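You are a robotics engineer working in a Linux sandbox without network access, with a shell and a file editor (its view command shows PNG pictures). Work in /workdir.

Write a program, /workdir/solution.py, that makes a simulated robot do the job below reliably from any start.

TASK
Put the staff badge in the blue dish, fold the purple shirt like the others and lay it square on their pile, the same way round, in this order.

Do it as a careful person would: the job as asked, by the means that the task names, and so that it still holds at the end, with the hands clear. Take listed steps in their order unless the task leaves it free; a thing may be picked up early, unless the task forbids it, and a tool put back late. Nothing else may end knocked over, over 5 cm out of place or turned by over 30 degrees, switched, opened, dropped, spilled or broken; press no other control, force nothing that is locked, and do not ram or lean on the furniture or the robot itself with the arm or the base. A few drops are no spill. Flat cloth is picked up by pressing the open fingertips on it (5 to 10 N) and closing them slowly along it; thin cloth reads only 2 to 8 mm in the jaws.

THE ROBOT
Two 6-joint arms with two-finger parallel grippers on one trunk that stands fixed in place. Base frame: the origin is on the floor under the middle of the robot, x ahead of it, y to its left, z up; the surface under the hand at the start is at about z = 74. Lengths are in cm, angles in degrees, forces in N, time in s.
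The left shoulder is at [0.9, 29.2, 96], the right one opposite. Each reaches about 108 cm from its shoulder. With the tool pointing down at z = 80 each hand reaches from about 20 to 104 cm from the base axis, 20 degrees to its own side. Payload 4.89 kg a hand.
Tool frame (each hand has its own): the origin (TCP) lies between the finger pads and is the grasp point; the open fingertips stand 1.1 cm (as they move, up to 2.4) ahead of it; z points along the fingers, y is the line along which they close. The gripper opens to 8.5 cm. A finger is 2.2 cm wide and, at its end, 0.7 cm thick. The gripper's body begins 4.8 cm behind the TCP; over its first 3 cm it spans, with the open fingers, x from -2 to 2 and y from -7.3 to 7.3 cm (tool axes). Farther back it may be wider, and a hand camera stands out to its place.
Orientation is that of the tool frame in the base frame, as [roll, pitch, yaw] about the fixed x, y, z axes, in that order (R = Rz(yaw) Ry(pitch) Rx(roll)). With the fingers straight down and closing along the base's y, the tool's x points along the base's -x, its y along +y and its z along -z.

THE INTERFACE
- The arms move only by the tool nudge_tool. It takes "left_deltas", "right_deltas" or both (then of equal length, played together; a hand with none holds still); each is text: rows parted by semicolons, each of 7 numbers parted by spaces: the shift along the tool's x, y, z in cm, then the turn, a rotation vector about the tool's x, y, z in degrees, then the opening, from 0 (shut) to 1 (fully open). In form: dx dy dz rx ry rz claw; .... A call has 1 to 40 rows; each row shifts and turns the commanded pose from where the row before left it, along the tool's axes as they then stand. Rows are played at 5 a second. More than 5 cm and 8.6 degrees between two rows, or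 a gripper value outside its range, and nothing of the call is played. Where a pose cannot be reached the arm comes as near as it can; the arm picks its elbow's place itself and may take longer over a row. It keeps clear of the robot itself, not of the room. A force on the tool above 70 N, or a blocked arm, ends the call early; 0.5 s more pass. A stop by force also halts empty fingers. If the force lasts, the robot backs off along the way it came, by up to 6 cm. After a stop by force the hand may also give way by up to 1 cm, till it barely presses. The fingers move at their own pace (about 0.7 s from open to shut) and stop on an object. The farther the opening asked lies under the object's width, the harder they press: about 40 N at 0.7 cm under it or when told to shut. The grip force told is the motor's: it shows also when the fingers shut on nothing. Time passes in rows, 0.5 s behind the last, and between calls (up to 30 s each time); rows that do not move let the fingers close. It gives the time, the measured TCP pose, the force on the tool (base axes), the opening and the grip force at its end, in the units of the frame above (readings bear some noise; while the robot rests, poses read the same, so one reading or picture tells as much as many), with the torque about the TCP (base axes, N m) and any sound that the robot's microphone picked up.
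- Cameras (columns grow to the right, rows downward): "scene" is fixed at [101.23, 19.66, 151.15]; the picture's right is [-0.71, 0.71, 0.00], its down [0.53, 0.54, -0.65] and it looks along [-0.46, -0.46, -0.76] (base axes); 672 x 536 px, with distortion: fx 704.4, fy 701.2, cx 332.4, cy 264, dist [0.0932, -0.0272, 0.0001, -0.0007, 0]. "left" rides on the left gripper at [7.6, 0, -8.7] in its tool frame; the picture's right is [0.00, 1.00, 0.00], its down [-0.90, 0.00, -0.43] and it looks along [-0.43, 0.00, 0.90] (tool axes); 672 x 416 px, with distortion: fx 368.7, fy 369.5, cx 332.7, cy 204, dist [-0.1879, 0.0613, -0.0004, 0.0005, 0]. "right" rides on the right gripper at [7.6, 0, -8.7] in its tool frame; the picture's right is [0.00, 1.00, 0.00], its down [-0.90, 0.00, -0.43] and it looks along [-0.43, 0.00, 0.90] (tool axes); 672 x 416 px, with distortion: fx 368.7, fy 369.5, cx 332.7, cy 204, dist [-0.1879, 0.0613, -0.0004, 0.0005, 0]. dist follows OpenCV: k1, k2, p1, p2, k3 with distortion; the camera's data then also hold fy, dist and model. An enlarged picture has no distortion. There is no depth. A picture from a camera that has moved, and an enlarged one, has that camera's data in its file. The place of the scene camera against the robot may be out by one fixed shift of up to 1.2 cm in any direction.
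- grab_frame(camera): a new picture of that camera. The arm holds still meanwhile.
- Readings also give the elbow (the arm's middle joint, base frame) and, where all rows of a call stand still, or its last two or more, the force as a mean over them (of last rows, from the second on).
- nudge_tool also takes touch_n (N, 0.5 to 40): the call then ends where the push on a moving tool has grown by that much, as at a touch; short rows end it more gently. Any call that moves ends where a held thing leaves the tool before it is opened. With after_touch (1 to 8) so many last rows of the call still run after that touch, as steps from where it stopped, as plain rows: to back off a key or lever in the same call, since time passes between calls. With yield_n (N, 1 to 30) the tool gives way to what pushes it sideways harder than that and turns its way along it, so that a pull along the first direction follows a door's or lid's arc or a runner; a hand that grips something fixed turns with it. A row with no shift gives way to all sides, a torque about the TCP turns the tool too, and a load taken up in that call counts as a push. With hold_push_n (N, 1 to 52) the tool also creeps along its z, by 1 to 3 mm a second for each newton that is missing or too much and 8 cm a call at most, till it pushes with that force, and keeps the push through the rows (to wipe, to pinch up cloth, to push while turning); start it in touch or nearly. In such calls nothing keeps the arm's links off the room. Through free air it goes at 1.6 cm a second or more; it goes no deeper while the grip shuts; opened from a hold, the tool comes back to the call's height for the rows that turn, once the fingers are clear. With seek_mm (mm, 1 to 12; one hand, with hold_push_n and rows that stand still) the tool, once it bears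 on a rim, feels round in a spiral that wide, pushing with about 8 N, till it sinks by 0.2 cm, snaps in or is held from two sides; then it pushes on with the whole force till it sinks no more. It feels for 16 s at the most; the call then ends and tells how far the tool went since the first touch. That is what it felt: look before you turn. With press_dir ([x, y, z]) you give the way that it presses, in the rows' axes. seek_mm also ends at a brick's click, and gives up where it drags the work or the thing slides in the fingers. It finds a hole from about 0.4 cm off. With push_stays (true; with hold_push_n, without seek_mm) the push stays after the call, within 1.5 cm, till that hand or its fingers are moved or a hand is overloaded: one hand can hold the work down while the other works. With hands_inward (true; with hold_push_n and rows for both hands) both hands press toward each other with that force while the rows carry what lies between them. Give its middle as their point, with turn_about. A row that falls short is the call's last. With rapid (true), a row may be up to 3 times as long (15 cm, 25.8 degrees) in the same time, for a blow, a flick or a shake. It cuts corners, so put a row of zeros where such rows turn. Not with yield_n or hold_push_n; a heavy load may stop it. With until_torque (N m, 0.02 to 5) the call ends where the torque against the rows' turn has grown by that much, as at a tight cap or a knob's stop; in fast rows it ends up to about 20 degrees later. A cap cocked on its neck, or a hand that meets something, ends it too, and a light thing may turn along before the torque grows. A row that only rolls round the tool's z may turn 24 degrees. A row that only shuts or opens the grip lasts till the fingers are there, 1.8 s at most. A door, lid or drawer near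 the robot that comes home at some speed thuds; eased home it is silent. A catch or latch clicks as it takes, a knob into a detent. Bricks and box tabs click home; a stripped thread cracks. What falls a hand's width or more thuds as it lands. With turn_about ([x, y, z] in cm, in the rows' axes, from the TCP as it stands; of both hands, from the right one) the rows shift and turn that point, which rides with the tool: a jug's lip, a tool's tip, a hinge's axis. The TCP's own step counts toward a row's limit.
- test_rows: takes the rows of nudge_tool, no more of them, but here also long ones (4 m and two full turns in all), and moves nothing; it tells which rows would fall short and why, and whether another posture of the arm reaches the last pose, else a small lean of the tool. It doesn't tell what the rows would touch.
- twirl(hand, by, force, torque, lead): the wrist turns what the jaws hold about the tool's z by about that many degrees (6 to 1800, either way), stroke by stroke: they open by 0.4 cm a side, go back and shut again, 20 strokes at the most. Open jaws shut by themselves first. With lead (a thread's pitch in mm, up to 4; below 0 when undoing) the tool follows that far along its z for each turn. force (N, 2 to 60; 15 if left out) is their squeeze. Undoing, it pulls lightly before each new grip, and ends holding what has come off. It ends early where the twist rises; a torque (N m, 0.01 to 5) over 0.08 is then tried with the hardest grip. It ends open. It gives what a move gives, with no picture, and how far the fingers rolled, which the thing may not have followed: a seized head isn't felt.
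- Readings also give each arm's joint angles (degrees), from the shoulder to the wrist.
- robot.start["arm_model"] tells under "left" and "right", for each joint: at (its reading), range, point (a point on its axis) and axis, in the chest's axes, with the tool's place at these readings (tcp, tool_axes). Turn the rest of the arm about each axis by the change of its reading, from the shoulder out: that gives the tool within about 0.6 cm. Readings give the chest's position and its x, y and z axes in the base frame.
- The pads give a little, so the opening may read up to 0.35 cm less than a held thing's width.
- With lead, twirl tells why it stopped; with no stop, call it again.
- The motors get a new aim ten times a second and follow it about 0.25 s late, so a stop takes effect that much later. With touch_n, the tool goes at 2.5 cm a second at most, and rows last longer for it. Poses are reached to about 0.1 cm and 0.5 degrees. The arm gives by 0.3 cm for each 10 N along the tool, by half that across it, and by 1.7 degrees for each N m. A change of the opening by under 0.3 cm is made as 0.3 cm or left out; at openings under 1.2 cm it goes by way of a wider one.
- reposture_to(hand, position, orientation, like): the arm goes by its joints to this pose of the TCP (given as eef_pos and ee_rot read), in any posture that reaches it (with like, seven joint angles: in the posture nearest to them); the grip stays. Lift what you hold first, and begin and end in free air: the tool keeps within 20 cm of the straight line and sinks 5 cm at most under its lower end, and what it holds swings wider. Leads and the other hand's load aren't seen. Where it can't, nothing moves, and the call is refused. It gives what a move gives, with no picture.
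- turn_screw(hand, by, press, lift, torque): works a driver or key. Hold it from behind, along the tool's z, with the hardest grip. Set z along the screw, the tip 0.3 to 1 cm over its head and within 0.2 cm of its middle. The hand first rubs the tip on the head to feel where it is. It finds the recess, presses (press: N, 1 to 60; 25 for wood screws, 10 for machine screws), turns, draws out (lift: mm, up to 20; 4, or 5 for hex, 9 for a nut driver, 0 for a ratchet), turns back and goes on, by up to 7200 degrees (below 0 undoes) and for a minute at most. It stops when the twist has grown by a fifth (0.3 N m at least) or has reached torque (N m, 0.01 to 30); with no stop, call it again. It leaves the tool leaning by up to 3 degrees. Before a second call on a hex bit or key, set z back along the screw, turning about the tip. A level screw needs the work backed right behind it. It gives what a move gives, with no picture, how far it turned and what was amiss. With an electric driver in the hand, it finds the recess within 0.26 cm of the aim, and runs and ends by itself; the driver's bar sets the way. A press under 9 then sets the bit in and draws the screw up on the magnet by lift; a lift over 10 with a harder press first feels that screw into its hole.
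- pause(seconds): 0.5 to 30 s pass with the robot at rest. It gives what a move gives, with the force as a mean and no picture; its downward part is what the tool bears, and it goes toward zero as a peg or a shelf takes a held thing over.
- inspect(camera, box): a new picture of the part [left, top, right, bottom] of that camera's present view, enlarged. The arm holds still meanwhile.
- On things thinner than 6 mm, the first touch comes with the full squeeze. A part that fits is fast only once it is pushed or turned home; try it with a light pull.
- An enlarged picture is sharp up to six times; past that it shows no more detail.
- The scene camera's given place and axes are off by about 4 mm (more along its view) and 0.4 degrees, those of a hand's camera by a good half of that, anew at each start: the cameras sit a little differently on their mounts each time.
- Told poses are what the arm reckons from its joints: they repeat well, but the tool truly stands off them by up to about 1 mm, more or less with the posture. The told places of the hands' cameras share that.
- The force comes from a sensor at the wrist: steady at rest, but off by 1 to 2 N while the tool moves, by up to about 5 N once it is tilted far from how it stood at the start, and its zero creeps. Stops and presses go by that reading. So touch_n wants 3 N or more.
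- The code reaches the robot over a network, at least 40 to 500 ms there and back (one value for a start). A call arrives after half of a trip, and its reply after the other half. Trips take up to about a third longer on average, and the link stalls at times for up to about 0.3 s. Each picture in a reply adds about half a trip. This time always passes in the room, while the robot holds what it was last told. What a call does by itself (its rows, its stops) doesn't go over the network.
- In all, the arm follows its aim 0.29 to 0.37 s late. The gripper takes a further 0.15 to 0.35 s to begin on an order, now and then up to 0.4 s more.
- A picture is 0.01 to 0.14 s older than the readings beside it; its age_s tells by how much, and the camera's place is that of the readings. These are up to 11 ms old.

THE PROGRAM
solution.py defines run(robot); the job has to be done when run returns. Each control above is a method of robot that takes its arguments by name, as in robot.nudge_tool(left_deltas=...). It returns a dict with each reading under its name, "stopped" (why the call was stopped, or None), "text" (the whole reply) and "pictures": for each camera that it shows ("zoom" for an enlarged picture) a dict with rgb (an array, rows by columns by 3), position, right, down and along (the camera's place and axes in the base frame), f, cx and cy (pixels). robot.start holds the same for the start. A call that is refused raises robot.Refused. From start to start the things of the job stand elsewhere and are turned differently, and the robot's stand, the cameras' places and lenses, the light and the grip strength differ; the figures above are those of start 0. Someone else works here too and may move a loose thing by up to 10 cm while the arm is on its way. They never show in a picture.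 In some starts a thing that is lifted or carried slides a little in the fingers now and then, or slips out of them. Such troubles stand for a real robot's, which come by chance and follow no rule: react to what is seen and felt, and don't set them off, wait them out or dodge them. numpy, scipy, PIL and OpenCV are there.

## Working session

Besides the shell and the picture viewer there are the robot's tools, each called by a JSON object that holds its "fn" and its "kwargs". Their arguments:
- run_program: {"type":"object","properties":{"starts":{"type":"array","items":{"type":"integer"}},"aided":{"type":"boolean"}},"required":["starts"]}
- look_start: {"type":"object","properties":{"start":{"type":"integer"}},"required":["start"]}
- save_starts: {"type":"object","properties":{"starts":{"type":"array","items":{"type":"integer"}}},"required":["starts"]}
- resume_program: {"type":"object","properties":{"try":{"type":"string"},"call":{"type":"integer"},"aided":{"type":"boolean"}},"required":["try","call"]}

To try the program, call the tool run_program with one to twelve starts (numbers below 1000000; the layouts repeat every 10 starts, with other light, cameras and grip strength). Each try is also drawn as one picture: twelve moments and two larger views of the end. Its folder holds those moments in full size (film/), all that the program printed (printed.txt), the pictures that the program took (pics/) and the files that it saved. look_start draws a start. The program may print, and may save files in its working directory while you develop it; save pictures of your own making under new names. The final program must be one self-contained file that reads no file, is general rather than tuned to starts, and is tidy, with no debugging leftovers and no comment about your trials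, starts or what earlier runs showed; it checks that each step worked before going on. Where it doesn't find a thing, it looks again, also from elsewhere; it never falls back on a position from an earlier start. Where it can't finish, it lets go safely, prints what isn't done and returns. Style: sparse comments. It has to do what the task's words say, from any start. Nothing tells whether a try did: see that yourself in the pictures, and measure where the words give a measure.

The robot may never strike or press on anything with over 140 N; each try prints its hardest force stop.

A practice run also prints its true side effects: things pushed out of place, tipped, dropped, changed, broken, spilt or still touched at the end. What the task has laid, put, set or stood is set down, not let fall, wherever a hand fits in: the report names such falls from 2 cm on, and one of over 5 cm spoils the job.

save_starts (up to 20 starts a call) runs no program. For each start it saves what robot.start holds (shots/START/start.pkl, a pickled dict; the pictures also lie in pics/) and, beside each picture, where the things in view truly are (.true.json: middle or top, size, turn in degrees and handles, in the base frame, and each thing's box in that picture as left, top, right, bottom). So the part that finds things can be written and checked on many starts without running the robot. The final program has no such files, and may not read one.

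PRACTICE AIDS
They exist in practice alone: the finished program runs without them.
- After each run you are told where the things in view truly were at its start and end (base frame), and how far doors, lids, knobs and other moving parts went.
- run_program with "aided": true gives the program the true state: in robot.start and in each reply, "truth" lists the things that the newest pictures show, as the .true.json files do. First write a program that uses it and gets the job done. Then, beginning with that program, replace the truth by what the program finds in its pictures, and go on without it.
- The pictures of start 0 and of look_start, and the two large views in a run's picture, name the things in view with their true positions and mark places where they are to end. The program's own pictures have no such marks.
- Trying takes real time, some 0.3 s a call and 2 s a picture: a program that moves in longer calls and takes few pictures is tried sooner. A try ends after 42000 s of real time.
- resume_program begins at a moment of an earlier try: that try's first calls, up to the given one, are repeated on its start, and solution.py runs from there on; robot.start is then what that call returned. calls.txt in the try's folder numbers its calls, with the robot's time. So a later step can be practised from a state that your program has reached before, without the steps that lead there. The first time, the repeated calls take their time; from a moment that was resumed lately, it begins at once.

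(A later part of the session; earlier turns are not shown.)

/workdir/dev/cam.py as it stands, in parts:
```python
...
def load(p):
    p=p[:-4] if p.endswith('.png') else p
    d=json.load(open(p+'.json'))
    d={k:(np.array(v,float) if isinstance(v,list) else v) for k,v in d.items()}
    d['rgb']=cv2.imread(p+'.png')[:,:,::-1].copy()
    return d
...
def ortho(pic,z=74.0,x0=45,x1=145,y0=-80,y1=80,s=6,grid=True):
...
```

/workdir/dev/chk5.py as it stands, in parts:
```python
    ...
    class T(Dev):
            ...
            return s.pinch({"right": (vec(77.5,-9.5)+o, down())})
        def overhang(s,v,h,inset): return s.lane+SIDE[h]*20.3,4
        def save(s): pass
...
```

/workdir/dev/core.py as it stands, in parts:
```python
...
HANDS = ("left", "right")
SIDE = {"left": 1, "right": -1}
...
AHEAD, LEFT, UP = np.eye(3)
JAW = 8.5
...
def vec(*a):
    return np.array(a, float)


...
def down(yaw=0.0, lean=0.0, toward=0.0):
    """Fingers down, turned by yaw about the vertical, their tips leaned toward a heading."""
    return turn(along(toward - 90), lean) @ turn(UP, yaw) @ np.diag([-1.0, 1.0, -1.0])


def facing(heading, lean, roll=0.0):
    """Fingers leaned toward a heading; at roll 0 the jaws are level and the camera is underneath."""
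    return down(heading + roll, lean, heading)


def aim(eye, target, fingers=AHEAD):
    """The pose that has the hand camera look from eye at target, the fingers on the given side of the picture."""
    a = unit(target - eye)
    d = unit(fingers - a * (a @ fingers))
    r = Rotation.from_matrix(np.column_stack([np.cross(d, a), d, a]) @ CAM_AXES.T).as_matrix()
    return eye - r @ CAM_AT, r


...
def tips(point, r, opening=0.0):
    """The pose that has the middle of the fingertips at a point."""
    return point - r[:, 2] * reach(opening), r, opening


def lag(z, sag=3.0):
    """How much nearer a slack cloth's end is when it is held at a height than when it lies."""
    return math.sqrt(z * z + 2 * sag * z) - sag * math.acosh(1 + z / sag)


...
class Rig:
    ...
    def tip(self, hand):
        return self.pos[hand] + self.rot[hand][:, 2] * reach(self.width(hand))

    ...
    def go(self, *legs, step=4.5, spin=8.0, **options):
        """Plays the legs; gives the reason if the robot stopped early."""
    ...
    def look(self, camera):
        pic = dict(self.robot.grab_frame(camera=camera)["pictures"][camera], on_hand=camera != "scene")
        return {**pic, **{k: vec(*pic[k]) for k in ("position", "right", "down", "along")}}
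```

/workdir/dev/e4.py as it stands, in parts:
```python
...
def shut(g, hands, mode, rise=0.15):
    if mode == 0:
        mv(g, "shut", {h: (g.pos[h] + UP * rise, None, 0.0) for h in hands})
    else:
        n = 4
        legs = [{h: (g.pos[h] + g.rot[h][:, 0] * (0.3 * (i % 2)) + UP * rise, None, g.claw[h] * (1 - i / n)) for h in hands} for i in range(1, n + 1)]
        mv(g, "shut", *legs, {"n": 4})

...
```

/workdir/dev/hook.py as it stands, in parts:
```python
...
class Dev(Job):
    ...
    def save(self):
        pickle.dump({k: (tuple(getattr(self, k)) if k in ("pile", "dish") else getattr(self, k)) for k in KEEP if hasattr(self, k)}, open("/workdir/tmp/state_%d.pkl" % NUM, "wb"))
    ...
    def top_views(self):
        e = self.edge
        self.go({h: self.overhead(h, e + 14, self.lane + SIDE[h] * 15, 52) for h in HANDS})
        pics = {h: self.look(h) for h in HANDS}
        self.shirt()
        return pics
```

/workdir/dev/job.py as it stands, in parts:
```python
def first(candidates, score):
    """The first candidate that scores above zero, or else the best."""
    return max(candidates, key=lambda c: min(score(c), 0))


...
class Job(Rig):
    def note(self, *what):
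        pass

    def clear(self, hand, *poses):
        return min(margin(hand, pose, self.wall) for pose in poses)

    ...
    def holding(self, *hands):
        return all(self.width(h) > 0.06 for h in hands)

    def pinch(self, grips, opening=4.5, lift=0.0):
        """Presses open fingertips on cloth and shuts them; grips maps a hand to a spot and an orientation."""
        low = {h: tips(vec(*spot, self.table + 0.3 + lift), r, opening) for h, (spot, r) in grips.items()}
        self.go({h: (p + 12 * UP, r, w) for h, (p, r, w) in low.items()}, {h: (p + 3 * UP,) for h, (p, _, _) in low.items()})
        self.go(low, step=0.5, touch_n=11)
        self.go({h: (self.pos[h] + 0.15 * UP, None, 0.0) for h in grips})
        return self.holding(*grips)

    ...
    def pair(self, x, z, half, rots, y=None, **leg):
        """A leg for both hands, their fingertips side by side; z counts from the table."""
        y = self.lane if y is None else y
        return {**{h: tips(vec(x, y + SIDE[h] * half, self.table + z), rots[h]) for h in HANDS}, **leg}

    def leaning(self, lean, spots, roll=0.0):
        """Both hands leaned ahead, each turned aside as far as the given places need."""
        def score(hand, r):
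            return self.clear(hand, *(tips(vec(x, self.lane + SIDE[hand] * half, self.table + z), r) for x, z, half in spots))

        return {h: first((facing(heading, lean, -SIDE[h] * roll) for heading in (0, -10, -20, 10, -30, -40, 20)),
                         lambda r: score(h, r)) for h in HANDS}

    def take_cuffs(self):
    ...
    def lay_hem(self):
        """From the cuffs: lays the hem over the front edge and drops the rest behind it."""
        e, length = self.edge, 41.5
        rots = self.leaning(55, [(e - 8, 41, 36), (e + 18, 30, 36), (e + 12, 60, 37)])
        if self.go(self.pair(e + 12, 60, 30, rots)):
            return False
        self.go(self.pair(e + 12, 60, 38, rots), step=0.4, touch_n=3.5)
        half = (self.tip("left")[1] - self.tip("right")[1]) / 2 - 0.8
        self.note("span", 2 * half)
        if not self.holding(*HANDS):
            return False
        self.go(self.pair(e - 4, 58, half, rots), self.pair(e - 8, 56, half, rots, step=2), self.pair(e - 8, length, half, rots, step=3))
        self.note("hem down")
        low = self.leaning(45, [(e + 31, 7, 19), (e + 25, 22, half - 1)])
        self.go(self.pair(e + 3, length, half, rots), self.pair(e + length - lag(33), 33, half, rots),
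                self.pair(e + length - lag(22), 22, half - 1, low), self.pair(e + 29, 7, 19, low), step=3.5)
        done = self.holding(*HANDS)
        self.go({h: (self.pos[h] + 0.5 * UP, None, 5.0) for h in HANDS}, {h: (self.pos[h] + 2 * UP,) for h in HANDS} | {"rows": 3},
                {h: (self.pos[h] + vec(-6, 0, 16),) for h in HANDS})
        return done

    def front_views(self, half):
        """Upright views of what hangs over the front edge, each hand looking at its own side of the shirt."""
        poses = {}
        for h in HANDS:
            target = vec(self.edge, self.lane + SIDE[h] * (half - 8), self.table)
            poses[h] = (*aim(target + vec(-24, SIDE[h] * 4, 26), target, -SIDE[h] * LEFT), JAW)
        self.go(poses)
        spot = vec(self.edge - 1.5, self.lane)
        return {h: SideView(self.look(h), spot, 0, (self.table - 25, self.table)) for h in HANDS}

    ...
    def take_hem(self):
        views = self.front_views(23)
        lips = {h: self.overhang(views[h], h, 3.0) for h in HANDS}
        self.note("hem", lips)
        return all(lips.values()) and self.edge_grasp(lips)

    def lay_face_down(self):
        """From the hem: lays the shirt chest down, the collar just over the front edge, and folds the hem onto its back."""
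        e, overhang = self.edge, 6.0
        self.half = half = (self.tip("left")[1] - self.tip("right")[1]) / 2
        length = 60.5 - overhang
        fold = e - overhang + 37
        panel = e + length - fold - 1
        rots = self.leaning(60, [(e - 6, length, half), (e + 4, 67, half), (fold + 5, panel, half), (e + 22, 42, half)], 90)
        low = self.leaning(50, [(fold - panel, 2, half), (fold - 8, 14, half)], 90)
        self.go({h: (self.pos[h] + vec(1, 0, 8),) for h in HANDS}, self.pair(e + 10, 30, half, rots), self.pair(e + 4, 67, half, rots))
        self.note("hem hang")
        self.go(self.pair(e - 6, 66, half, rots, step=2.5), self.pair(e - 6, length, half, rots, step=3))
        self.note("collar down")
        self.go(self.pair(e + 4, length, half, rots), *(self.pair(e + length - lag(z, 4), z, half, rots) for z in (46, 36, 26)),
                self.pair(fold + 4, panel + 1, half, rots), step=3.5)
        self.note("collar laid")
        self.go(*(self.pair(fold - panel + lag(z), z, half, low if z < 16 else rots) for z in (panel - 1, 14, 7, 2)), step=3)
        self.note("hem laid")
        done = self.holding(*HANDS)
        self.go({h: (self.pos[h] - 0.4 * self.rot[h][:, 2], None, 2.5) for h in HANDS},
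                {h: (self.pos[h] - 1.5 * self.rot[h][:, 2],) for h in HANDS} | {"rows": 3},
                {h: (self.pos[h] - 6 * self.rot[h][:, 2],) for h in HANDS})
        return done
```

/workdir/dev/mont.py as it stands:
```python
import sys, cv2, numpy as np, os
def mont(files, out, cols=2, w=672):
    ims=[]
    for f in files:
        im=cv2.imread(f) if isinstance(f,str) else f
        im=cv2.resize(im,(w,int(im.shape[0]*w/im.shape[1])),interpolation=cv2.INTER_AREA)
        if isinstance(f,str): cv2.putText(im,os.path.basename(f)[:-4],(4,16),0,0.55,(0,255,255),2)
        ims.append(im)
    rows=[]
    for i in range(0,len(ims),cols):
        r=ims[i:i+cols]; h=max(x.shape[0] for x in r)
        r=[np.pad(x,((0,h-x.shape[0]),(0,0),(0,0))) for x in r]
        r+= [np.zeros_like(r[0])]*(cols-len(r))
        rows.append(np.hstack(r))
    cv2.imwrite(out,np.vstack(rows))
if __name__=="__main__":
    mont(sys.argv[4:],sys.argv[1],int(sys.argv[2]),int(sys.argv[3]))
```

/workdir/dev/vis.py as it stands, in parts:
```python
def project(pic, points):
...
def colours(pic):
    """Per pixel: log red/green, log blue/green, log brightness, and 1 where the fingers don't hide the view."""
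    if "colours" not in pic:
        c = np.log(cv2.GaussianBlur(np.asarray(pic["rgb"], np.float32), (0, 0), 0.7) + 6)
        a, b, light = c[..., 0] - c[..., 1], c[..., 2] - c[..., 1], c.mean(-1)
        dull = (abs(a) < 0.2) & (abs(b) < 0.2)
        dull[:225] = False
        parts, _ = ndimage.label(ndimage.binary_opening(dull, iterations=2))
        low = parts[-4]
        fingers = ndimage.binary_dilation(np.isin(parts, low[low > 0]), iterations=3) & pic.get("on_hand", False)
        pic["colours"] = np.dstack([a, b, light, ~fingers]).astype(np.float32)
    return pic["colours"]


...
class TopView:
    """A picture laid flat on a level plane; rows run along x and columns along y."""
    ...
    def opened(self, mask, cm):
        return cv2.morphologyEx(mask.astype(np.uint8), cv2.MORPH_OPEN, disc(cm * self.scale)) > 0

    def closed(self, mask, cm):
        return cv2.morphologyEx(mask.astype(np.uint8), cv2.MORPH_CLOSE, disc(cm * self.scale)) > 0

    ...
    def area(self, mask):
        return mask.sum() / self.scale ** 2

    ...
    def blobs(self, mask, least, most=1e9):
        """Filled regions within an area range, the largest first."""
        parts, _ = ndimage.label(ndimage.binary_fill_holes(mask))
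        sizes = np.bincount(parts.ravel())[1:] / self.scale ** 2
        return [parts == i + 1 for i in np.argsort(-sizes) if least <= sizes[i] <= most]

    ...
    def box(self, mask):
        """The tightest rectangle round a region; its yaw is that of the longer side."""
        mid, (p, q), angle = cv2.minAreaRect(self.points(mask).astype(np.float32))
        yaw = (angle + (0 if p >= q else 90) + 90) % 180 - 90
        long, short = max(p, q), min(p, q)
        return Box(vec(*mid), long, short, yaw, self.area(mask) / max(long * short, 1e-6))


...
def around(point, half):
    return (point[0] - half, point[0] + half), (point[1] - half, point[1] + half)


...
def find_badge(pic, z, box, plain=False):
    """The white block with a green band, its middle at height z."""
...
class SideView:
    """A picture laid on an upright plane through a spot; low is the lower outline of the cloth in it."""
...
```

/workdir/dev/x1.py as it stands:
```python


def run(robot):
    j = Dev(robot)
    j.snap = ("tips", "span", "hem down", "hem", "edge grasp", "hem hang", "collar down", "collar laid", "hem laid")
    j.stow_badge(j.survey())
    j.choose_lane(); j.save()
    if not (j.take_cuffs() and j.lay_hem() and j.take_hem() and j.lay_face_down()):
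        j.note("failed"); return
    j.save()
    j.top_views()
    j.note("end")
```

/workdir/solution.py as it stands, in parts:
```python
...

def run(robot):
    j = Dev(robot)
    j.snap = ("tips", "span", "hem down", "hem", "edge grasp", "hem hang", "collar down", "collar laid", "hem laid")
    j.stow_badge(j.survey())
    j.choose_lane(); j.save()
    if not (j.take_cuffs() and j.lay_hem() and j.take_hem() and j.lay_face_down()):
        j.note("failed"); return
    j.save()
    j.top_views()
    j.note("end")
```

```bash
cd /workdir/dev; cat > tb.py <<'E'
import glob,sys,json,numpy as np
from cam import load
from mont import mont
exec(open('core.py').read()+open('vis.py').read())
p=load('../runs/012_start1/pics/013_right'); p['on_hand']=True
v=TopView(p,74.9,((59.8,87),(-13,21)),12)
green = (v.a < -0.12) & (v.b < 0.12) & v.seen
white = (abs(v.a) < 0.2) & (abs(v.b) < 0.27) & (v.light > np.median(v.light[v.seen]) + 0.22) & v.seen
for blob in v.blobs(v.opened(ndimage.binary_fill_holes(v.closed(green | white, 0.35)), 0.6), 2, 4200): print(v.box(blob),green[blob].mean(),v.area(blob))
cv2.imwrite('../tmp/m.png',np.hstack([np.dstack([white,green,v.seen])*255,np.dstack([v.light*40]*3),np.dstack([v.a*200+128]*3),np.dstack([v.b*200+128]*3)]).clip(0,255).astype(np.uint8))
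E
python3 tb.py; R=../runs;python3 mont.py ../tmp/m2.png 3 560 $R/012_start2/pics/0{38,40,42}_left.png $R/012_start2/pics/*_left.png; ls $R/012_start2/pics | grep png | tr '\n' ' '
```

```text
Box(mid=array([68.85350037,  2.72968102]), long=17.427732467651367, short=8.00389289855957, yaw=87.55596160888672, fill=np.float64(0.4202819151649555)) 0.08955223880597014 58.625
Box(mid=array([62.18644333,  3.33018637]), long=18.502826690673828, short=2.68294095993042, yaw=89.69684600830078, fill=np.float64(0.6988930807203112)) 0.0 34.69444444444444
Box(mid=array([74.56258392,  8.37735939]), long=2.884573221206665, short=1.8772637844085693, yaw=74.05484771728516, fill=np.float64(0.8335736834075391)) 0.0 4.513888888888889
000_left.png 000_right.png 000_scene.png 002_left.png 003_right.png 009_left.png 013_right.png 020_right.png 027_right.png 029_right.png 038_left.png 040_left.png 042_left.png 043_scene.png 045_left.png 052_scene.png 054_scene.png 059_left.png 060_right.png 061_scene.png 065_scene.png 
```

View /workdir/tmp/m.png

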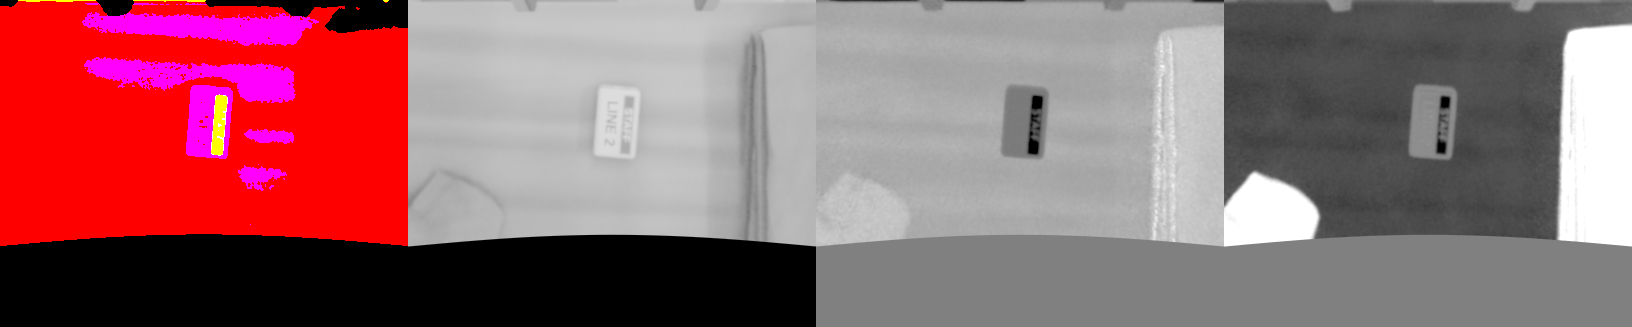

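```bash
cd /workdir/dev; python3 - <<'E'
s=open('vis.py').read()
s=s.replace('''    white = (abs(v.a) < 0.2) & (abs(v.b) < 0.27) & (v.light > np.median(v.light[v.seen]) + 0.22) & v.seen
''','''    warmth = v.a - v.b
    wood = (warmth > 0.3) & (v.a > 0.05) & v.seen
    if not wood.any():
        return None
    white = (abs(v.a) < 0.2) & (v.b < 0.27) & (warmth < np.median(warmth[wood]) - 0.26) & v.seen
    white &= v.light > np.median(v.light[wood]) + 0.1
''')
s=s.replace("dull = (abs(a) < 0.2) & (abs(b) < 0.2)","dull = (abs(a) < 0.2) & (abs(b) < 0.2) & (a - b < 0.3)")
open('vis.py','w').write(s)
E
cat > t2.py <<'E'
import glob,sys,json,numpy as np,time,re
from cam import load
from mont import mont
exec(open('core.py').read()+open('vis.py').read())
ims=[];bad=0;tot=0
def tr(n):
    d={}
    for c in ('scene','left','right'):
        for t in json.load(open(f'../shots/{n}/pics/000_{c}.true.json'))['things']: d.setdefault(t['name'],t)
    return d
fs=[(n,f'../shots/{n}/pics/000_{c}.png') for n in range(40) for c in ('scene','left','right')]+[(n,f) for n in range(10) for f in sorted(glob.glob(f'../runs/010_start{n}/pics/*.png')) if '000_' not in f]
fs+=[(n,f) for n in (0,1,2,3,8) for f in glob.glob(f'../runs/01[12]_start{n}/pics/0[01][0-9]_*.png') if '000_' not in f and int(f.split('/')[-1][:3])<14]
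for n,f in fs:
    p=load(f); p['on_hand']='scene' not in f; d=tr(n); o=np.array(d['purple work shirt']['centre'][:2])-(84.8,-19.8)
    for name,fn,z in (('staff badge',find_badge,74.8),('dish',find_dish,74)):
        c=np.array(d[name].get('centre',d[name].get('top')))
        box=((60.4+o[0],115+o[0]),(-58.5+o[1],14.6+o[1]))
        if '013_' in f: box=((59.5+o[0],c[0]+17),(c[1]-17,c[1]+17))
        b=fn(p,z,box)
        v=TopView(p,75,around(c,4 if name!='dish' else 8)); vis=v.seen.all()
        if b is not None and np.linalg.norm(b.mid-c[:2])>2.2: print('WRONG',f,name,b)
        if vis:
            tot+=1
            if b is None:
                bad+=1; print('miss',f,name)
                u,w=project(p,c).astype(int); im=np.pad(p['rgb'],((50,50),(50,50),(0,0)))[w:w+100,u:u+100,::-1]
                ims.append(np.ascontiguousarray(im))
print(bad,tot)
if ims: mont(ims[:24],'../tmp/a.png',8,200)
for f,c in (('011_start0/pics/028_right',(75,-47)),('011_start3/pics/041_right',(90,-54)),('011_start8/pics/027_right',(80,-59)),('012_start2/pics/027_right',(82.5,-46.5)),('012_start3/pics/027_right',(90,-54)),('012_start8/pics/027_right',(80,-59))):
    print(find_badge(dict(load('../runs/'+f),on_hand=True),75.3,around(c,17),True))
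E
python3 t2.py;  R=../runs;python3 mont.py ../tmp/m2.png 3 560 $R/012_start2/pics/0{38,40,42,45,59}_left.png $R/012_start2/pics/0{60_right,52_scene,54_scene,61_scene}.png
```

```text
0 258
Box(mid=array([ 74.78133392, -46.92426682]), long=5.5604448318481445, short=3.424550771713257, yaw=70.01670837402344, fill=np.float64(0.9748175089645981))
Box(mid=array([ 89.91544342, -55.29050827]), long=5.6167521476745605, short=3.4604952335357666, yaw=-88.36352372169495, fill=np.float64(0.9786018326475996))
Box(mid=array([ 79.8857193 , -59.31346512]), long=5.819011211395264, short=3.5613887310028076, yaw=61.699195861816406, fill=np.float64(0.9667512700443438))
Box(mid=array([ 83.24339294, -46.38977432]), long=5.700464725494385, short=3.4729318618774414, yaw=-69.07544326782227, fill=np.float64(0.9804214286908228))
Box(mid=array([ 89.90802002, -54.29824066]), long=5.613581657409668, short=3.468106746673584, yaw=-88.26440131664276, fill=np.float64(0.9812859879006353))
Box(mid=array([ 79.74736023, -59.42146301]), long=5.823187351226807, short=3.57787823677063, yaw=61.18928527832031, fill=np.float64(0.9786045702487816))
```

View /workdir/tmp/m2.png

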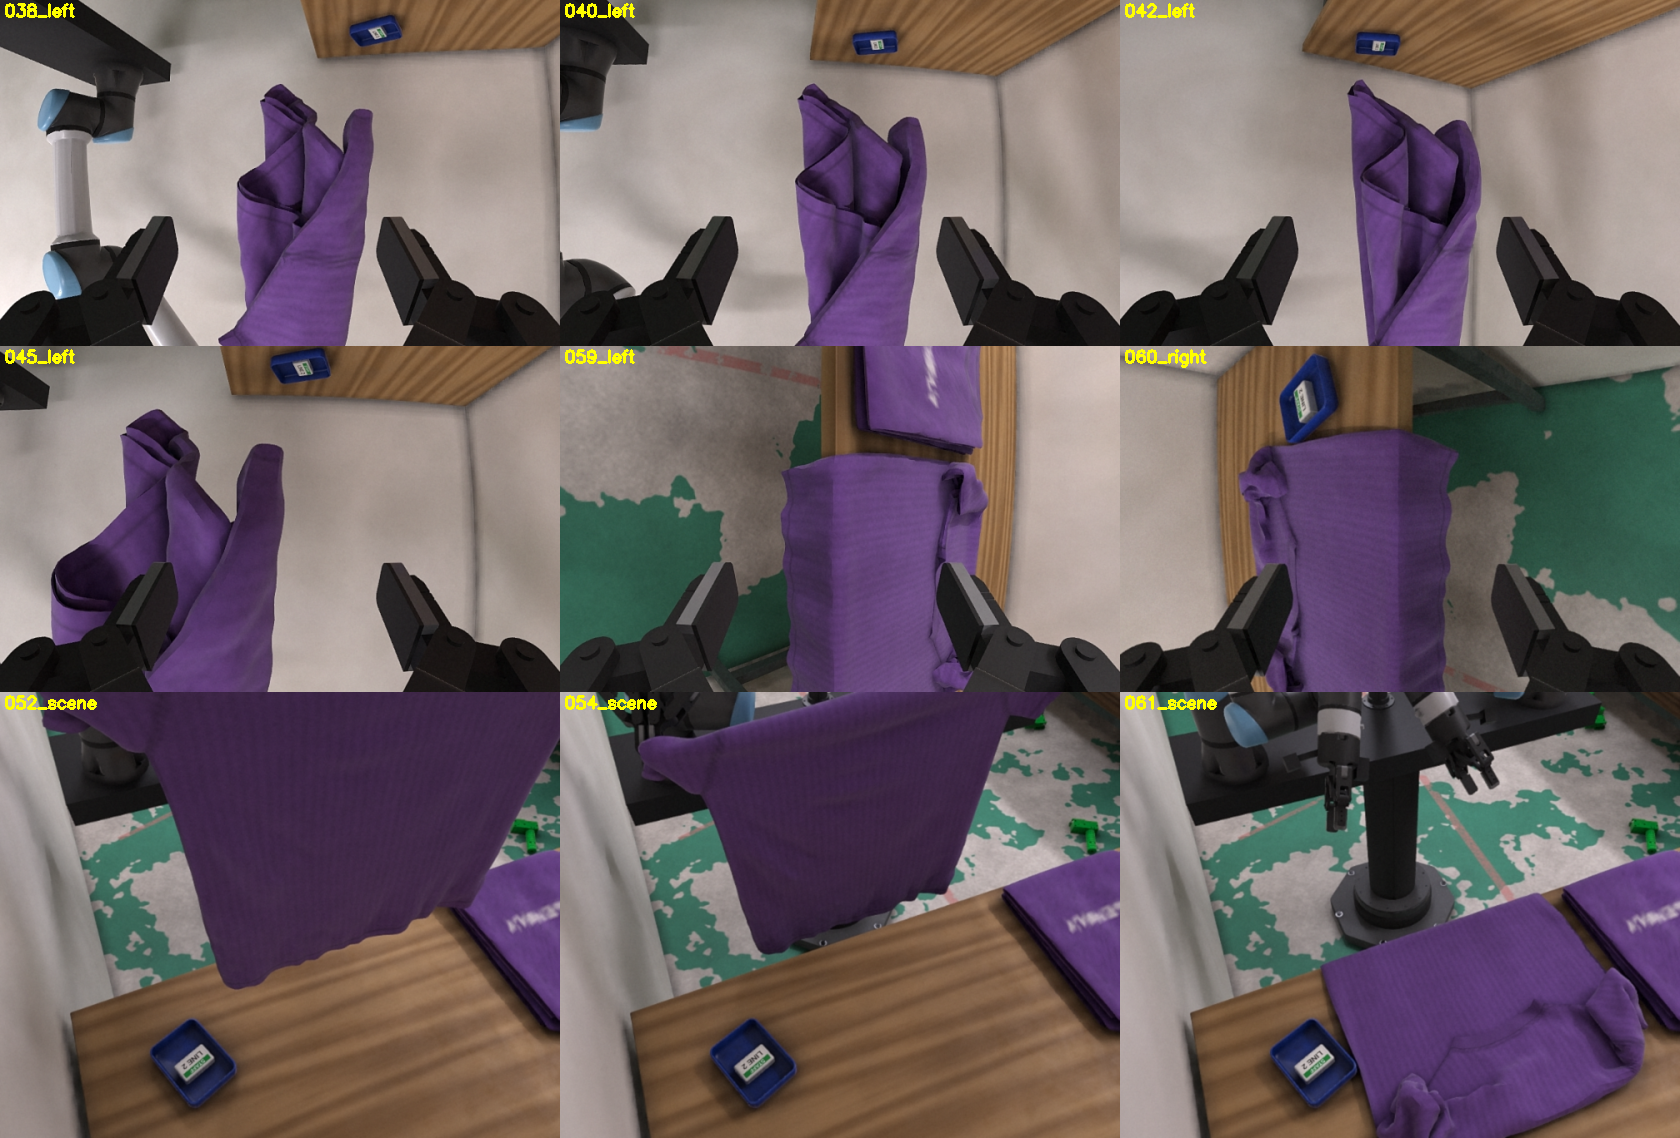

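```bash
cd /workdir/dev; python3 - <<'E'
s=open('job.py').read()
s=s.replace('''        low = self.leaning(45, [(e + 31, 7, 19), (e + 25, 22, half - 1)])
        self.go(self.pair(e + 3, length, half, rots), self.pair(e + length - lag(33), 33, half, rots),
                self.pair(e + length - lag(22), 22, half - 1, low), self.pair(e + 29, 7, 19, low), step=3.5)
''','''        low = self.leaning(45, [(e + 31, 7, 19), (e + 30.5, 22, half - 1)])
        self.go(self.pair(e + 5, length, half, rots), self.pair(e + 19, 33, half, rots),
                self.pair(e + 30.5, 22, half - 1, low), self.pair(e + 31, 7, 19, low), step=3.5)
''')
open('job.py','w').write(s)
open('x2.py','w').write('''

def run(robot):
    j = Dev(robot); j.load(); j.calls = 42
    j.snap = ("hem", "edge grasp", "hem hang", "collar down", "collar laid", "hem laid")
    e, length = j.edge, 41.5
    half = (j.tip("left")[1] - j.tip("right")[1]) / 2
    rots = dict(j.rot)
    low = j.leaning(45, [(e + 31, 7, 19), (e + 30.5, 22, half - 1)])
    j.go(j.pair(e + 5, length, half, rots), j.pair(e + 19, 33, half, rots),
            j.pair(e + 30.5, 22, half - 1, low), j.pair(e + 31, 7, 19, low), step=3.5)
    j.go({h: (j.pos[h] + 0.5 * UP, None, 5.0) for h in HANDS}, {h: (j.pos[h] + 2 * UP,) for h in HANDS} | {"rows": 3},
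                {h: (j.pos[h] + vec(-6, 0, 16),) for h in HANDS})
    if not (j.take_hem() and j.lay_face_down()):
        j.note("failed"); return
    j.save()
    j.top_views()
    j.note("end")
''')
E
cat core.py vis.py job.py hook.py x2.py > ../solution.py; sed -n 38,46p ../runs/012_start2/calls.txt
```

```text
38 66.6 s nudge_tool
39 69.8 s nudge_tool
40 72.1 s nudge_tool
41 72.2 s grab_frame
42 75.4 s nudge_tool
43 75.6 s grab_frame
44 80.4 s nudge_tool
45 83.6 s nudge_tool
46 86.9 s nudge_tool
```

{"fn": "resume_program", "kwargs": {"try": "012_start2", "call": 42, "aided": true}}

```text
start 2: the program ran to its end; ended at 94 s after 9 calls; force stops 0; side effects: ws tee is still touched; picture: runs/013_start2/film.png
truly, at the start (base frame, cm): staff badge middle [76.8, -7.5, 74.8], turned -28.0 degrees; dish top [82.4, -46.5, 74.4], turned -69.0 degrees; purple work shirt middle [89.8, -24.8, 77.7], its own corners (two of the hem, then the upper outer ends) [[80.0, -28.8, 74.2], [89.3, -21.5, 74.3], [80.7, -13.5, 74.1], [85.0, -30.5, 74.1]], the middle of its top edge [100.5, -14.6, 74.2], 14% lying open; blue dish middle [82.4, -46.5, 75.2], turned -69.0 degrees; folded purple shirt middle [84.7, 23.9, 76.9], turned -89.0 degrees; folded purple shirt middle [86.5, 23.2, 74.9], turned -91.0 degrees
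truly, at the end (base frame, cm): staff badge middle [82.8, -46.5, 75.2], turned -69.0 degrees; dish top [82.4, -46.5, 74.4], turned -69.0 degrees; purple work shirt middle [88.8, -16.5, 74.7], its own corners (two of the hem, then the upper outer ends) [[60.2, 2.8, 72.8], [63.4, -38.8, 67.6], [92.9, -33.1, 74.5], [90.4, 5.0, 74.6]], the middle of its top edge [91.2, -15.9, 74.6], 59% lying open; blue dish middle [82.4, -46.5, 75.2], turned -69.0 degrees; folded purple shirt middle [84.7, 23.9, 76.9], turned -89.0 degrees; folded purple shirt middle [86.5, 23.2, 74.9], turned -91.0 degrees
#47 t88 r1284 hem {left:(2.7 6.8), right:(-36.5 6.3)} || l (49.3 -0.3 91.4) w8.53 F(-0.7 -1.0 1.8) | r (49.3 -30.4 91.4) w8.29 F(-1.4 0.0 0.4)
    true own ((64.0 5.1 67.9) (63.4 -38.9 67.6) (93.0 -33.1 74.5) (90.8 5.2 74.5)) neck (91.2 -15.9 74.6) top 80.0
#49 t91 r1297 under || l (66.1 2.7 71.6) w8.53 F(-0.4 1.1 3.2) | r (65.8 -37.1 71.6) w8.29 F(-2.3 -0.4 0.7)
#50 t94 r1349 edge grasp || l (61.4 2.7 74.5) w0.23 F(0.7 1.0 2.5) | r (61.6 -36.5 74.5) w0.00 F(-1.3 -0.6 0.8)
    true own ((60.2 2.8 72.8) (63.4 -38.8 67.6) (92.9 -33.1 74.5) (90.4 5.0 74.6)) neck (91.2 -15.9 74.6) top 80.0
#51 t94 r1354 failed || l (61.4 2.7 74.5) w0.23 F(0.7 1.0 2.5) | r (61.6 -36.5 74.5) w0.00 F(-1.3 -0.6 0.8)
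```

```bash
cd /workdir/dev; python3 - <<'E'
from cam import *
from mont import mont
import glob
ims=[]
for f in ('../runs/012_start2/pics/059_left','../runs/012_start2/pics/060_right'):
    p=load(f); s=8
    ys=30-np.arange(100*s)/s; zs=80-np.arange(25*s)/s
    P=np.stack(np.broadcast_arrays(64.9,ys[None,:],zs[:,None]),-1)
    uv=project(p,P).astype(np.float32); im=cv2.remap(p['rgb'],uv[...,0],uv[...,1],1)[:,:,::-1].copy()
    for z in (74,72,70,68): im[int((80-z)*s),::4]=255
    ims.append(im)
mont(ims,'../tmp/m.png',1,1400)
E
```

```text
(no output)
```

View /workdir/tmp/m.png

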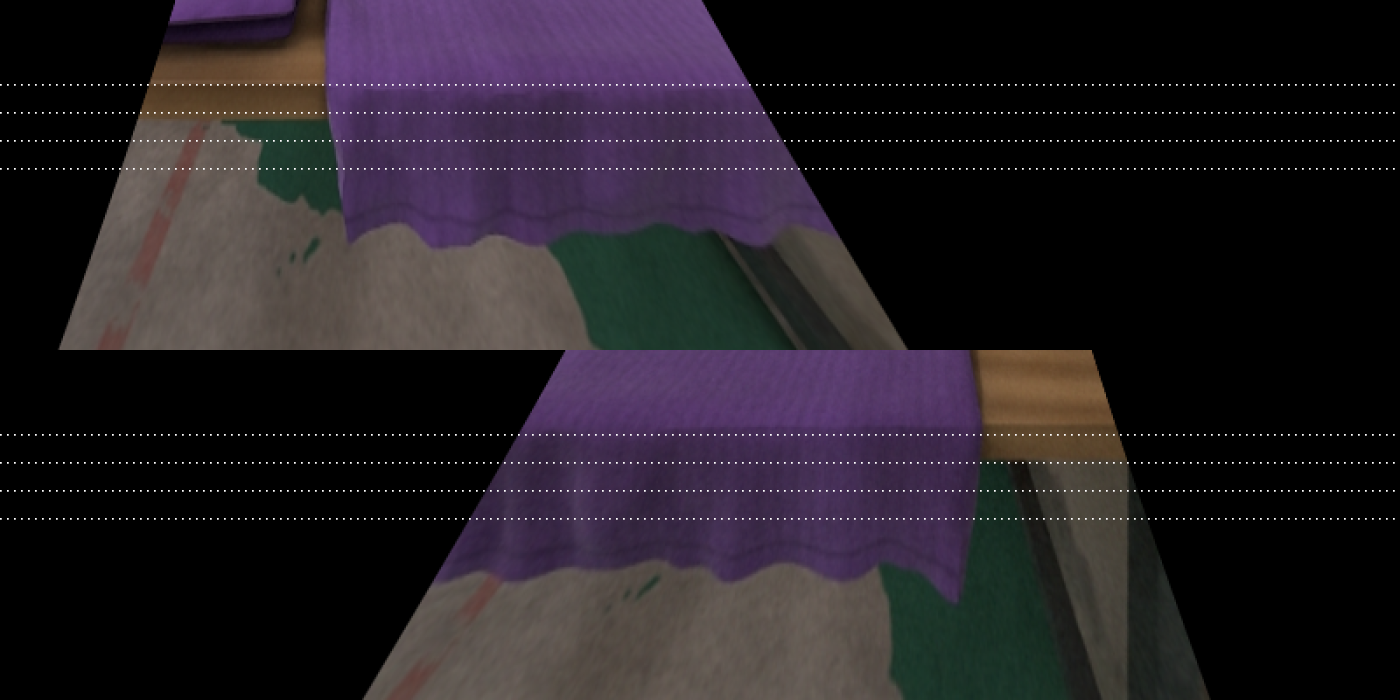

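```bash
cd /workdir/dev; python3 - <<'E'
s=open('job.py').read()
s=s.replace('e + 30.5','e + 32.5')
i=s.index('    def front_views'); j=s.index('    def lay_face_down')
s=s[:i]+'''    def hem_corners(self, hands, inset=3.0):
        """For each hand the y of a spot inside its hem corner, and how much cloth hangs over the edge there."""
        targets = {h: vec(self.edge, self.lane + SIDE[h] * 15, self.table) for h in hands}
        self.go({h: (*aim(t + vec(-24, SIDE[h] * 4, 26), t, -SIDE[h] * LEFT), JAW) for h, t in targets.items()})
        corners = {}
        for h in hands:
            pic = self.look(h)
            v = SideView(pic, vec(self.edge - 1.5, self.lane), 0, (self.table - 25, self.table))
            end = (SIDE[h] * v.s[v.low < self.table - 0.6]).max(initial=0)
            s = SIDE[h] * ((end if end > 17 else 22) - inset)
            hang = self.table + 0.6 - np.median(v.low[abs(v.s - s) < 1.2])
            if hang < 1.0:
                top = TopView(pic, self.table, ((self.edge - 2, self.edge + 12), (self.lane + s - 1, self.lane + s + 1)))
                if not top.cloth.any():
                    return None
                hang = self.edge - top.x[top.cloth].min()
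            corners[h] = self.lane + s, hang
        return corners

    def shift_hem(self, corners):
        """Pulls hem corners along the table until a finger's length hangs over the edge."""
        self.go({h: (self.pos[h] + vec(8, 0, 4),) for h in corners})
        self.pinch({h: (vec(self.edge + 3 - min(hang, 0), y), down()) for h, (y, hang) in corners.items()}, 4.0)
        self.go({h: (self.pos[h] + UP,) for h in corners},
                {h: (self.pos[h] + vec(hang - 4.2, 0, 1),) for h, (_, hang) in corners.items()}, step=2)
        self.let_go(corners)

    def let_go(self, hands, opening=3.0, back=8.0):
        self.go({h: (self.pos[h] - 0.3 * self.rot[h][:, 2], None, opening) for h in hands},
                {**{h: (self.pos[h] - 1.2 * self.rot[h][:, 2],) for h in hands}, "rows": 3},
                {h: (self.pos[h] - back * self.rot[h][:, 2],) for h in hands})

    def edge_grasp(self, corners):
        """Hooks one finger under the hanging cloth and lifts it as the jaws shut."""
        legs = [{}, {}, {"step": 3}, {"step": 1.5}, {"rows": 2}, {"rows": 3}, {"rows": 3}]
        for h, (y, hang) in corners.items():
            def poses(r):
                normal = r[:, 1] * np.sign(r[2, 1])
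                deep = np.clip(hang + 1.3, 4.2, JAW * normal[2] - 0.6)
                face = -0.5 - 1.1 * abs(r[0, 0])
                lower = [(-6, 3, JAW), (-5, -deep, JAW), (face + 1.9, -deep, JAW), (face + 1.7, -3.9, JAW),
                         (face, -3.0, JAW), (face, -1.2, JAW / 2), (face, 0.4, 0)]
                return [tips(vec(self.edge + x, y, self.table + z) + normal * w / 2, r, w) for x, z, w in lower]

            options = (facing(heading, lean, -SIDE[h] * 90) for lean in (70, 65, 60, 55) for heading in (0, -10, -20))
            for leg, pose in zip(legs, first(map(poses, options), lambda path: self.clear(h, *path))):
                leg[h] = pose
        self.go(*legs, {"rows": 3})
        self.note("edge grasp")

    def take_hem(self):
        """Gives how far inside the hem the hands hold it."""
        depth = {}
        for _ in range(5):
            corners = self.hem_corners([h for h in HANDS if h not in depth])
            self.note("hem", corners)
            if corners is None:
                break
            wrong = {h: c for h, c in corners.items() if not 1.6 < c[1] < 6.2}
            if wrong:
                self.shift_hem(wrong)
                continue
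            self.edge_grasp(corners)
            depth.update({h: c[1] - 0.6 for h, c in corners.items() if self.holding(h)})
            if len(depth) == 2:
                return depth

'''+s[j:]
i=s.index('    def lay_face_down')
s=s[:i]+'''    def lay_face_down(self, depth):
        """From the hem: lays the shirt chest down, the collar just over the front edge, and folds the hem onto its back."""
        e, overhang = self.edge, 6.0
        self.half = half = (self.tip("left")[1] - self.tip("right")[1]) / 2
        length = 63 - np.mean(list(depth.values())) - overhang
        fold = e - overhang + 37
        panel = e + length - fold - 1
        rots = self.leaning(60, [(e - 6, length, half), (e + 4, 67, half), (fold + 5, panel, half), (e + 22, 42, half)], 90)
        low = self.leaning(50, [(fold - panel, 2, half), (fold - 8, 14, half)], 90)
        self.go({h: (self.pos[h] + vec(1, 0, 8),) for h in HANDS}, self.pair(e + 10, 30, half, rots), self.pair(e + 4, 67, half, rots))
        self.note("hem hang")
        self.go(self.pair(e - 6, 66, half, rots, step=2.5), self.pair(e - 6, length, half, rots, step=3))
        self.note("collar down")
        self.go(self.pair(e + 5, length, half, rots), *(self.pair(e + length - lag(z, 7), z, half, rots) for z in (46, 36)),
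                self.pair(fold + 6, panel + 3, half, rots), step=3.5)
        self.note("collar laid")
        self.go(*(self.pair(fold - panel + lag(z), z, half, low if z < 16 else rots) for z in (panel - 1, 14, 7, 2)), step=3)
        self.note("hem laid")
        done = self.holding(*HANDS)
        self.let_go(HANDS)
        return done
'''
open('job.py','w').write(s)
s=open('x2.py').read().replace('e + 30.5','e + 32.5').replace('if not (j.take_hem() and j.lay_face_down()):','d = j.take_hem()\n    if not (d and j.lay_face_down(d)):')
open('x2.py','w').write(s)
s=open('x1.py').read().replace('if not (j.take_cuffs() and j.lay_hem() and j.take_hem() and j.lay_face_down()):','d = j.take_cuffs() and j.lay_hem() and j.take_hem()\n    if not (d and j.lay_face_down(d)):')
open('x1.py','w').write(s)
s=open('chk5.py').read().replace("def overhang(s,v,h,inset): return s.lane+SIDE[h]*20.3,4","def hem_corners(s,hands):\n            Dev.hem_corners(s,hands); s.k=getattr(s,'k',0)+1\n            return {h:(s.lane+SIDE[h]*19.3,5.5 if s.k>1 else 9) for h in hands}")
open('chk5.py','w').write(s)
E
cat core.py vis.py job.py hook.py x1.py > ../solution.py; python3 chk5.py;  cat core.py vis.py job.py hook.py x2.py > ../solution.py
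```

```text
0 117 ['#4 t8 r0 badge ((69.8 -3.2) 5.6 3.4 -46.0 1) 30 ']

1 119 ['#4 t9 r0 badge ((70.0 4.0) 5.6 3.4 -5.0 1) 30 ']

2 117 ['#4 t8 r1 badge ((76.8 -7.5) 5.6 3.4 -28.0 1) 30 ']

3 120 ['#4 t9 r1 badge ((76.8 -11.8) 5.6 3.4 -6.0 1) 30 ']

4 119 ['#4 t9 r1 badge ((66.2 -13.0) 5.6 3.4 -9.0 1) 30 ']
    WARN #37 right row 8/22 m -0.8 (77.1 -58.3 108.4) (-24.9 18.6 106.0 179.4 86.0 -2.8) spare 32.4 right -61.3
5 119 ['#4 t9 r1 badge ((69.8 -4.0) 5.6 3.4 -6.0 1) 30 ']

6 118 ['#4 t8 r2 badge ((75.8 -9.6) 5.6 3.4 -33.0 1) 30 ']

7 120 ['#4 t9 r2 badge ((72.7 -4.9) 5.6 3.4 -2.0 1) 30 ']
    WARN #33 right row 20/21 m -0.7 (75.2 -55.3 135.4) (-18.6 7.4 78.2 140.1 99.3 6.6) spare 18.3 right -56.2
8 119 ['#4 t9 r2 badge ((68.3 -11.7) 5.6 3.4 -20.0 1) 30 ']

9 120 ['#4 t9 r3 badge ((71.5 -3.0) 5.6 3.4 7.0 1) 30 ']
```

{"fn": "resume_program", "kwargs": {"try": "012_start2", "call": 42, "aided": true}}

```text
start 2: the program ran to its end; ended at 148 s after 40 calls; force stops 0; side effects: none; picture: runs/014_start2/film.png
truly, at the start (base frame, cm): staff badge middle [76.8, -7.5, 74.8], turned -28.0 degrees; dish top [82.4, -46.5, 74.4], turned -69.0 degrees; purple work shirt middle [89.8, -24.8, 77.7], its own corners (two of the hem, then the upper outer ends) [[80.0, -28.8, 74.2], [89.3, -21.5, 74.3], [80.7, -13.5, 74.1], [85.0, -30.5, 74.1]], the middle of its top edge [100.5, -14.6, 74.2], 14% lying open; blue dish middle [82.4, -46.5, 75.2], turned -69.0 degrees; folded purple shirt middle [84.7, 23.9, 76.9], turned -89.0 degrees; folded purple shirt middle [86.5, 23.2, 74.9], turned -91.0 degrees
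truly, at the end (base frame, cm): staff badge middle [82.8, -46.5, 75.2], turned -69.0 degrees; dish top [82.4, -46.5, 74.4], turned -69.0 degrees; purple work shirt middle [77.7, -15.9, 74.3], its own corners (two of the hem, then the upper outer ends) [[72.6, 6.5, 75.0], [73.2, -37.0, 75.4], [72.5, -40.1, 74.1], [63.0, 7.4, 75.1]], the middle of its top edge [63.4, -16.5, 64.3], 47% lying open
#47 t87 r420 hem {left:(2.7 6.6), right:(-36.5 6.3)} || l (49.2 -0.4 91.5) w8.53 F(-0.7 -0.7 1.8) | r (49.2 -30.3 91.4) w8.29 F(-1.3 0.0 0.3)
    true own ((63.8 5.1 68.0) (63.4 -38.9 67.6) (93.0 -33.1 74.5) (90.5 5.9 76.9)) neck (92.2 -15.9 74.6) top 79.8
#57 t104 r665 hem {left:(3.7 6.3), right:(-36.5 5.3)} || l (49.3 -0.1 91.5) w8.53 F(-0.4 -1.1 2.1) | r (49.1 -30.4 91.4) w8.53 F(-1.4 -0.1 0.7)
    true own ((63.8 5.9 68.8) (63.0 -38.9 68.6) (92.7 -32.9 74.5) (90.5 5.9 76.8)) neck (92.2 -15.9 74.6) top 79.8
#67 t120 r810 hem {left:(4.5 5.6), right:(-35.8 6.1)} || l (49.2 -0.2 91.4) w8.53 F(-0.8 -0.6 1.4) | r (49.3 -30.2 91.5) w8.53 F(-1.3 -0.6 0.4)
    true own ((64.0 6.8 69.0) (63.0 -37.9 67.9) (92.6 -32.8 74.5) (90.5 5.9 76.8)) neck (92.2 -15.8 74.6) top 79.8
#69 t126 r885 edge grasp || l (64.7 4.6 74.5) w0.41 F(0.7 1.3 2.8) | r (64.4 -35.7 74.6) w0.41 F(-1.2 -0.8 0.5)
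    true own ((62.6 6.4 74.1) (61.4 -36.0 74.5) (92.3 -32.7 74.5) (90.5 5.9 76.8)) neck (92.1 -15.8 74.6) top 79.8
#71 t130 r995 hem hang || l (69.1 4.8 141.2) w0.41 F(-0.7 0.9 2.0) | r (69.3 -35.3 141.1) w0.41 F(-1.6 0.1 0.0)
    true own ((67.0 6.6 141.0) (66.6 -36.6 141.5) (70.2 -41.1 90.4) (69.3 9.5 90.0)) neck (66.8 -16.2 80.0) top 143.5
#73 t133 r1074 collar down || l (59.2 4.9 125.9) w0.41 F(-0.8 0.1 1.9) | r (59.3 -35.4 125.9) w0.41 F(-1.5 0.2 0.4)
    true own ((57.1 6.7 125.7) (56.6 -36.7 126.4) (63.8 -40.7 75.5) (58.3 7.7 74.6)) neck (59.5 -16.4 64.7) top 128.3
#75 t138 r1193 collar laid || l (102.3 5.0 96.9) w0.41 F(-0.7 0.1 2.9) | r (102.3 -35.3 96.9) w0.41 F(-1.6 -0.1 0.6)
    true own ((100.1 6.8 96.6) (99.5 -36.6 97.2) (72.5 -40.0 74.1) (62.9 7.4 75.1)) neck (63.2 -16.5 64.4) top 99.2
#77 t141 r1308 hem laid || l (77.2 4.8 76.0) w0.41 F(-0.4 0.2 2.4) | r (77.2 -35.5 76.0) w0.41 F(-1.1 -0.4 0.5)
    true own ((75.0 6.6 76.3) (74.6 -36.8 76.9) (72.5 -40.1 74.1) (63.0 7.4 75.1)) neck (63.4 -16.5 64.3) top 79.2
    true own ((72.6 6.5 75.0) (73.2 -37.0 75.4) (72.5 -40.1 74.1) (63.0 7.4 75.1)) neck (63.4 -16.5 64.3) top 78.1
#82 t147 r1399 end || l (68.6 -0.4 116.1) w8.53 F(0.1 0.5 -0.5) | r (71.9 -30.3 115.7) w8.53 F(0.3 0.2 -0.4)
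```

```bash
cd /workdir/dev; ls ../runs/014_start2/pics | grep png | tr '\n' ' '; cat > ov.py <<'E'
import sys,glob
from cam import *
from mont import mont
# ov.py run x0 x1 y0 y1 z cols width names...   (names ending in ! are shown raw)
R='../runs/%s/pics/'%sys.argv[1]; b=list(map(float,sys.argv[2:7]))
ims=[]
for n in sys.argv[9:]:
    f=glob.glob(R+'%03d_*.png'%int(n.strip('!')))[0]
    ims.append(f if n.endswith('!') else ortho(load(f),b[4],*b[:4],9)[:,:,::-1].copy())
mont(ims,'../tmp/m.png',int(sys.argv[7]),int(sys.argv[8]))
E
```

```text
061_left.png 062_right.png 063_scene.png 073_left.png 075_right.png 076_scene.png 086_left.png 087_right.png 088_scene.png 090_scene.png 092_scene.png 094_scene.png 096_scene.png 098_scene.png 101_left.png 102_right.png 
```

```bash
cd /workdir/dev; python3 ov.py 014_start2 52 112 -56 24 74.6 3 620 101 102 98! 92! 94! 96!
```

```text
(no output)
```

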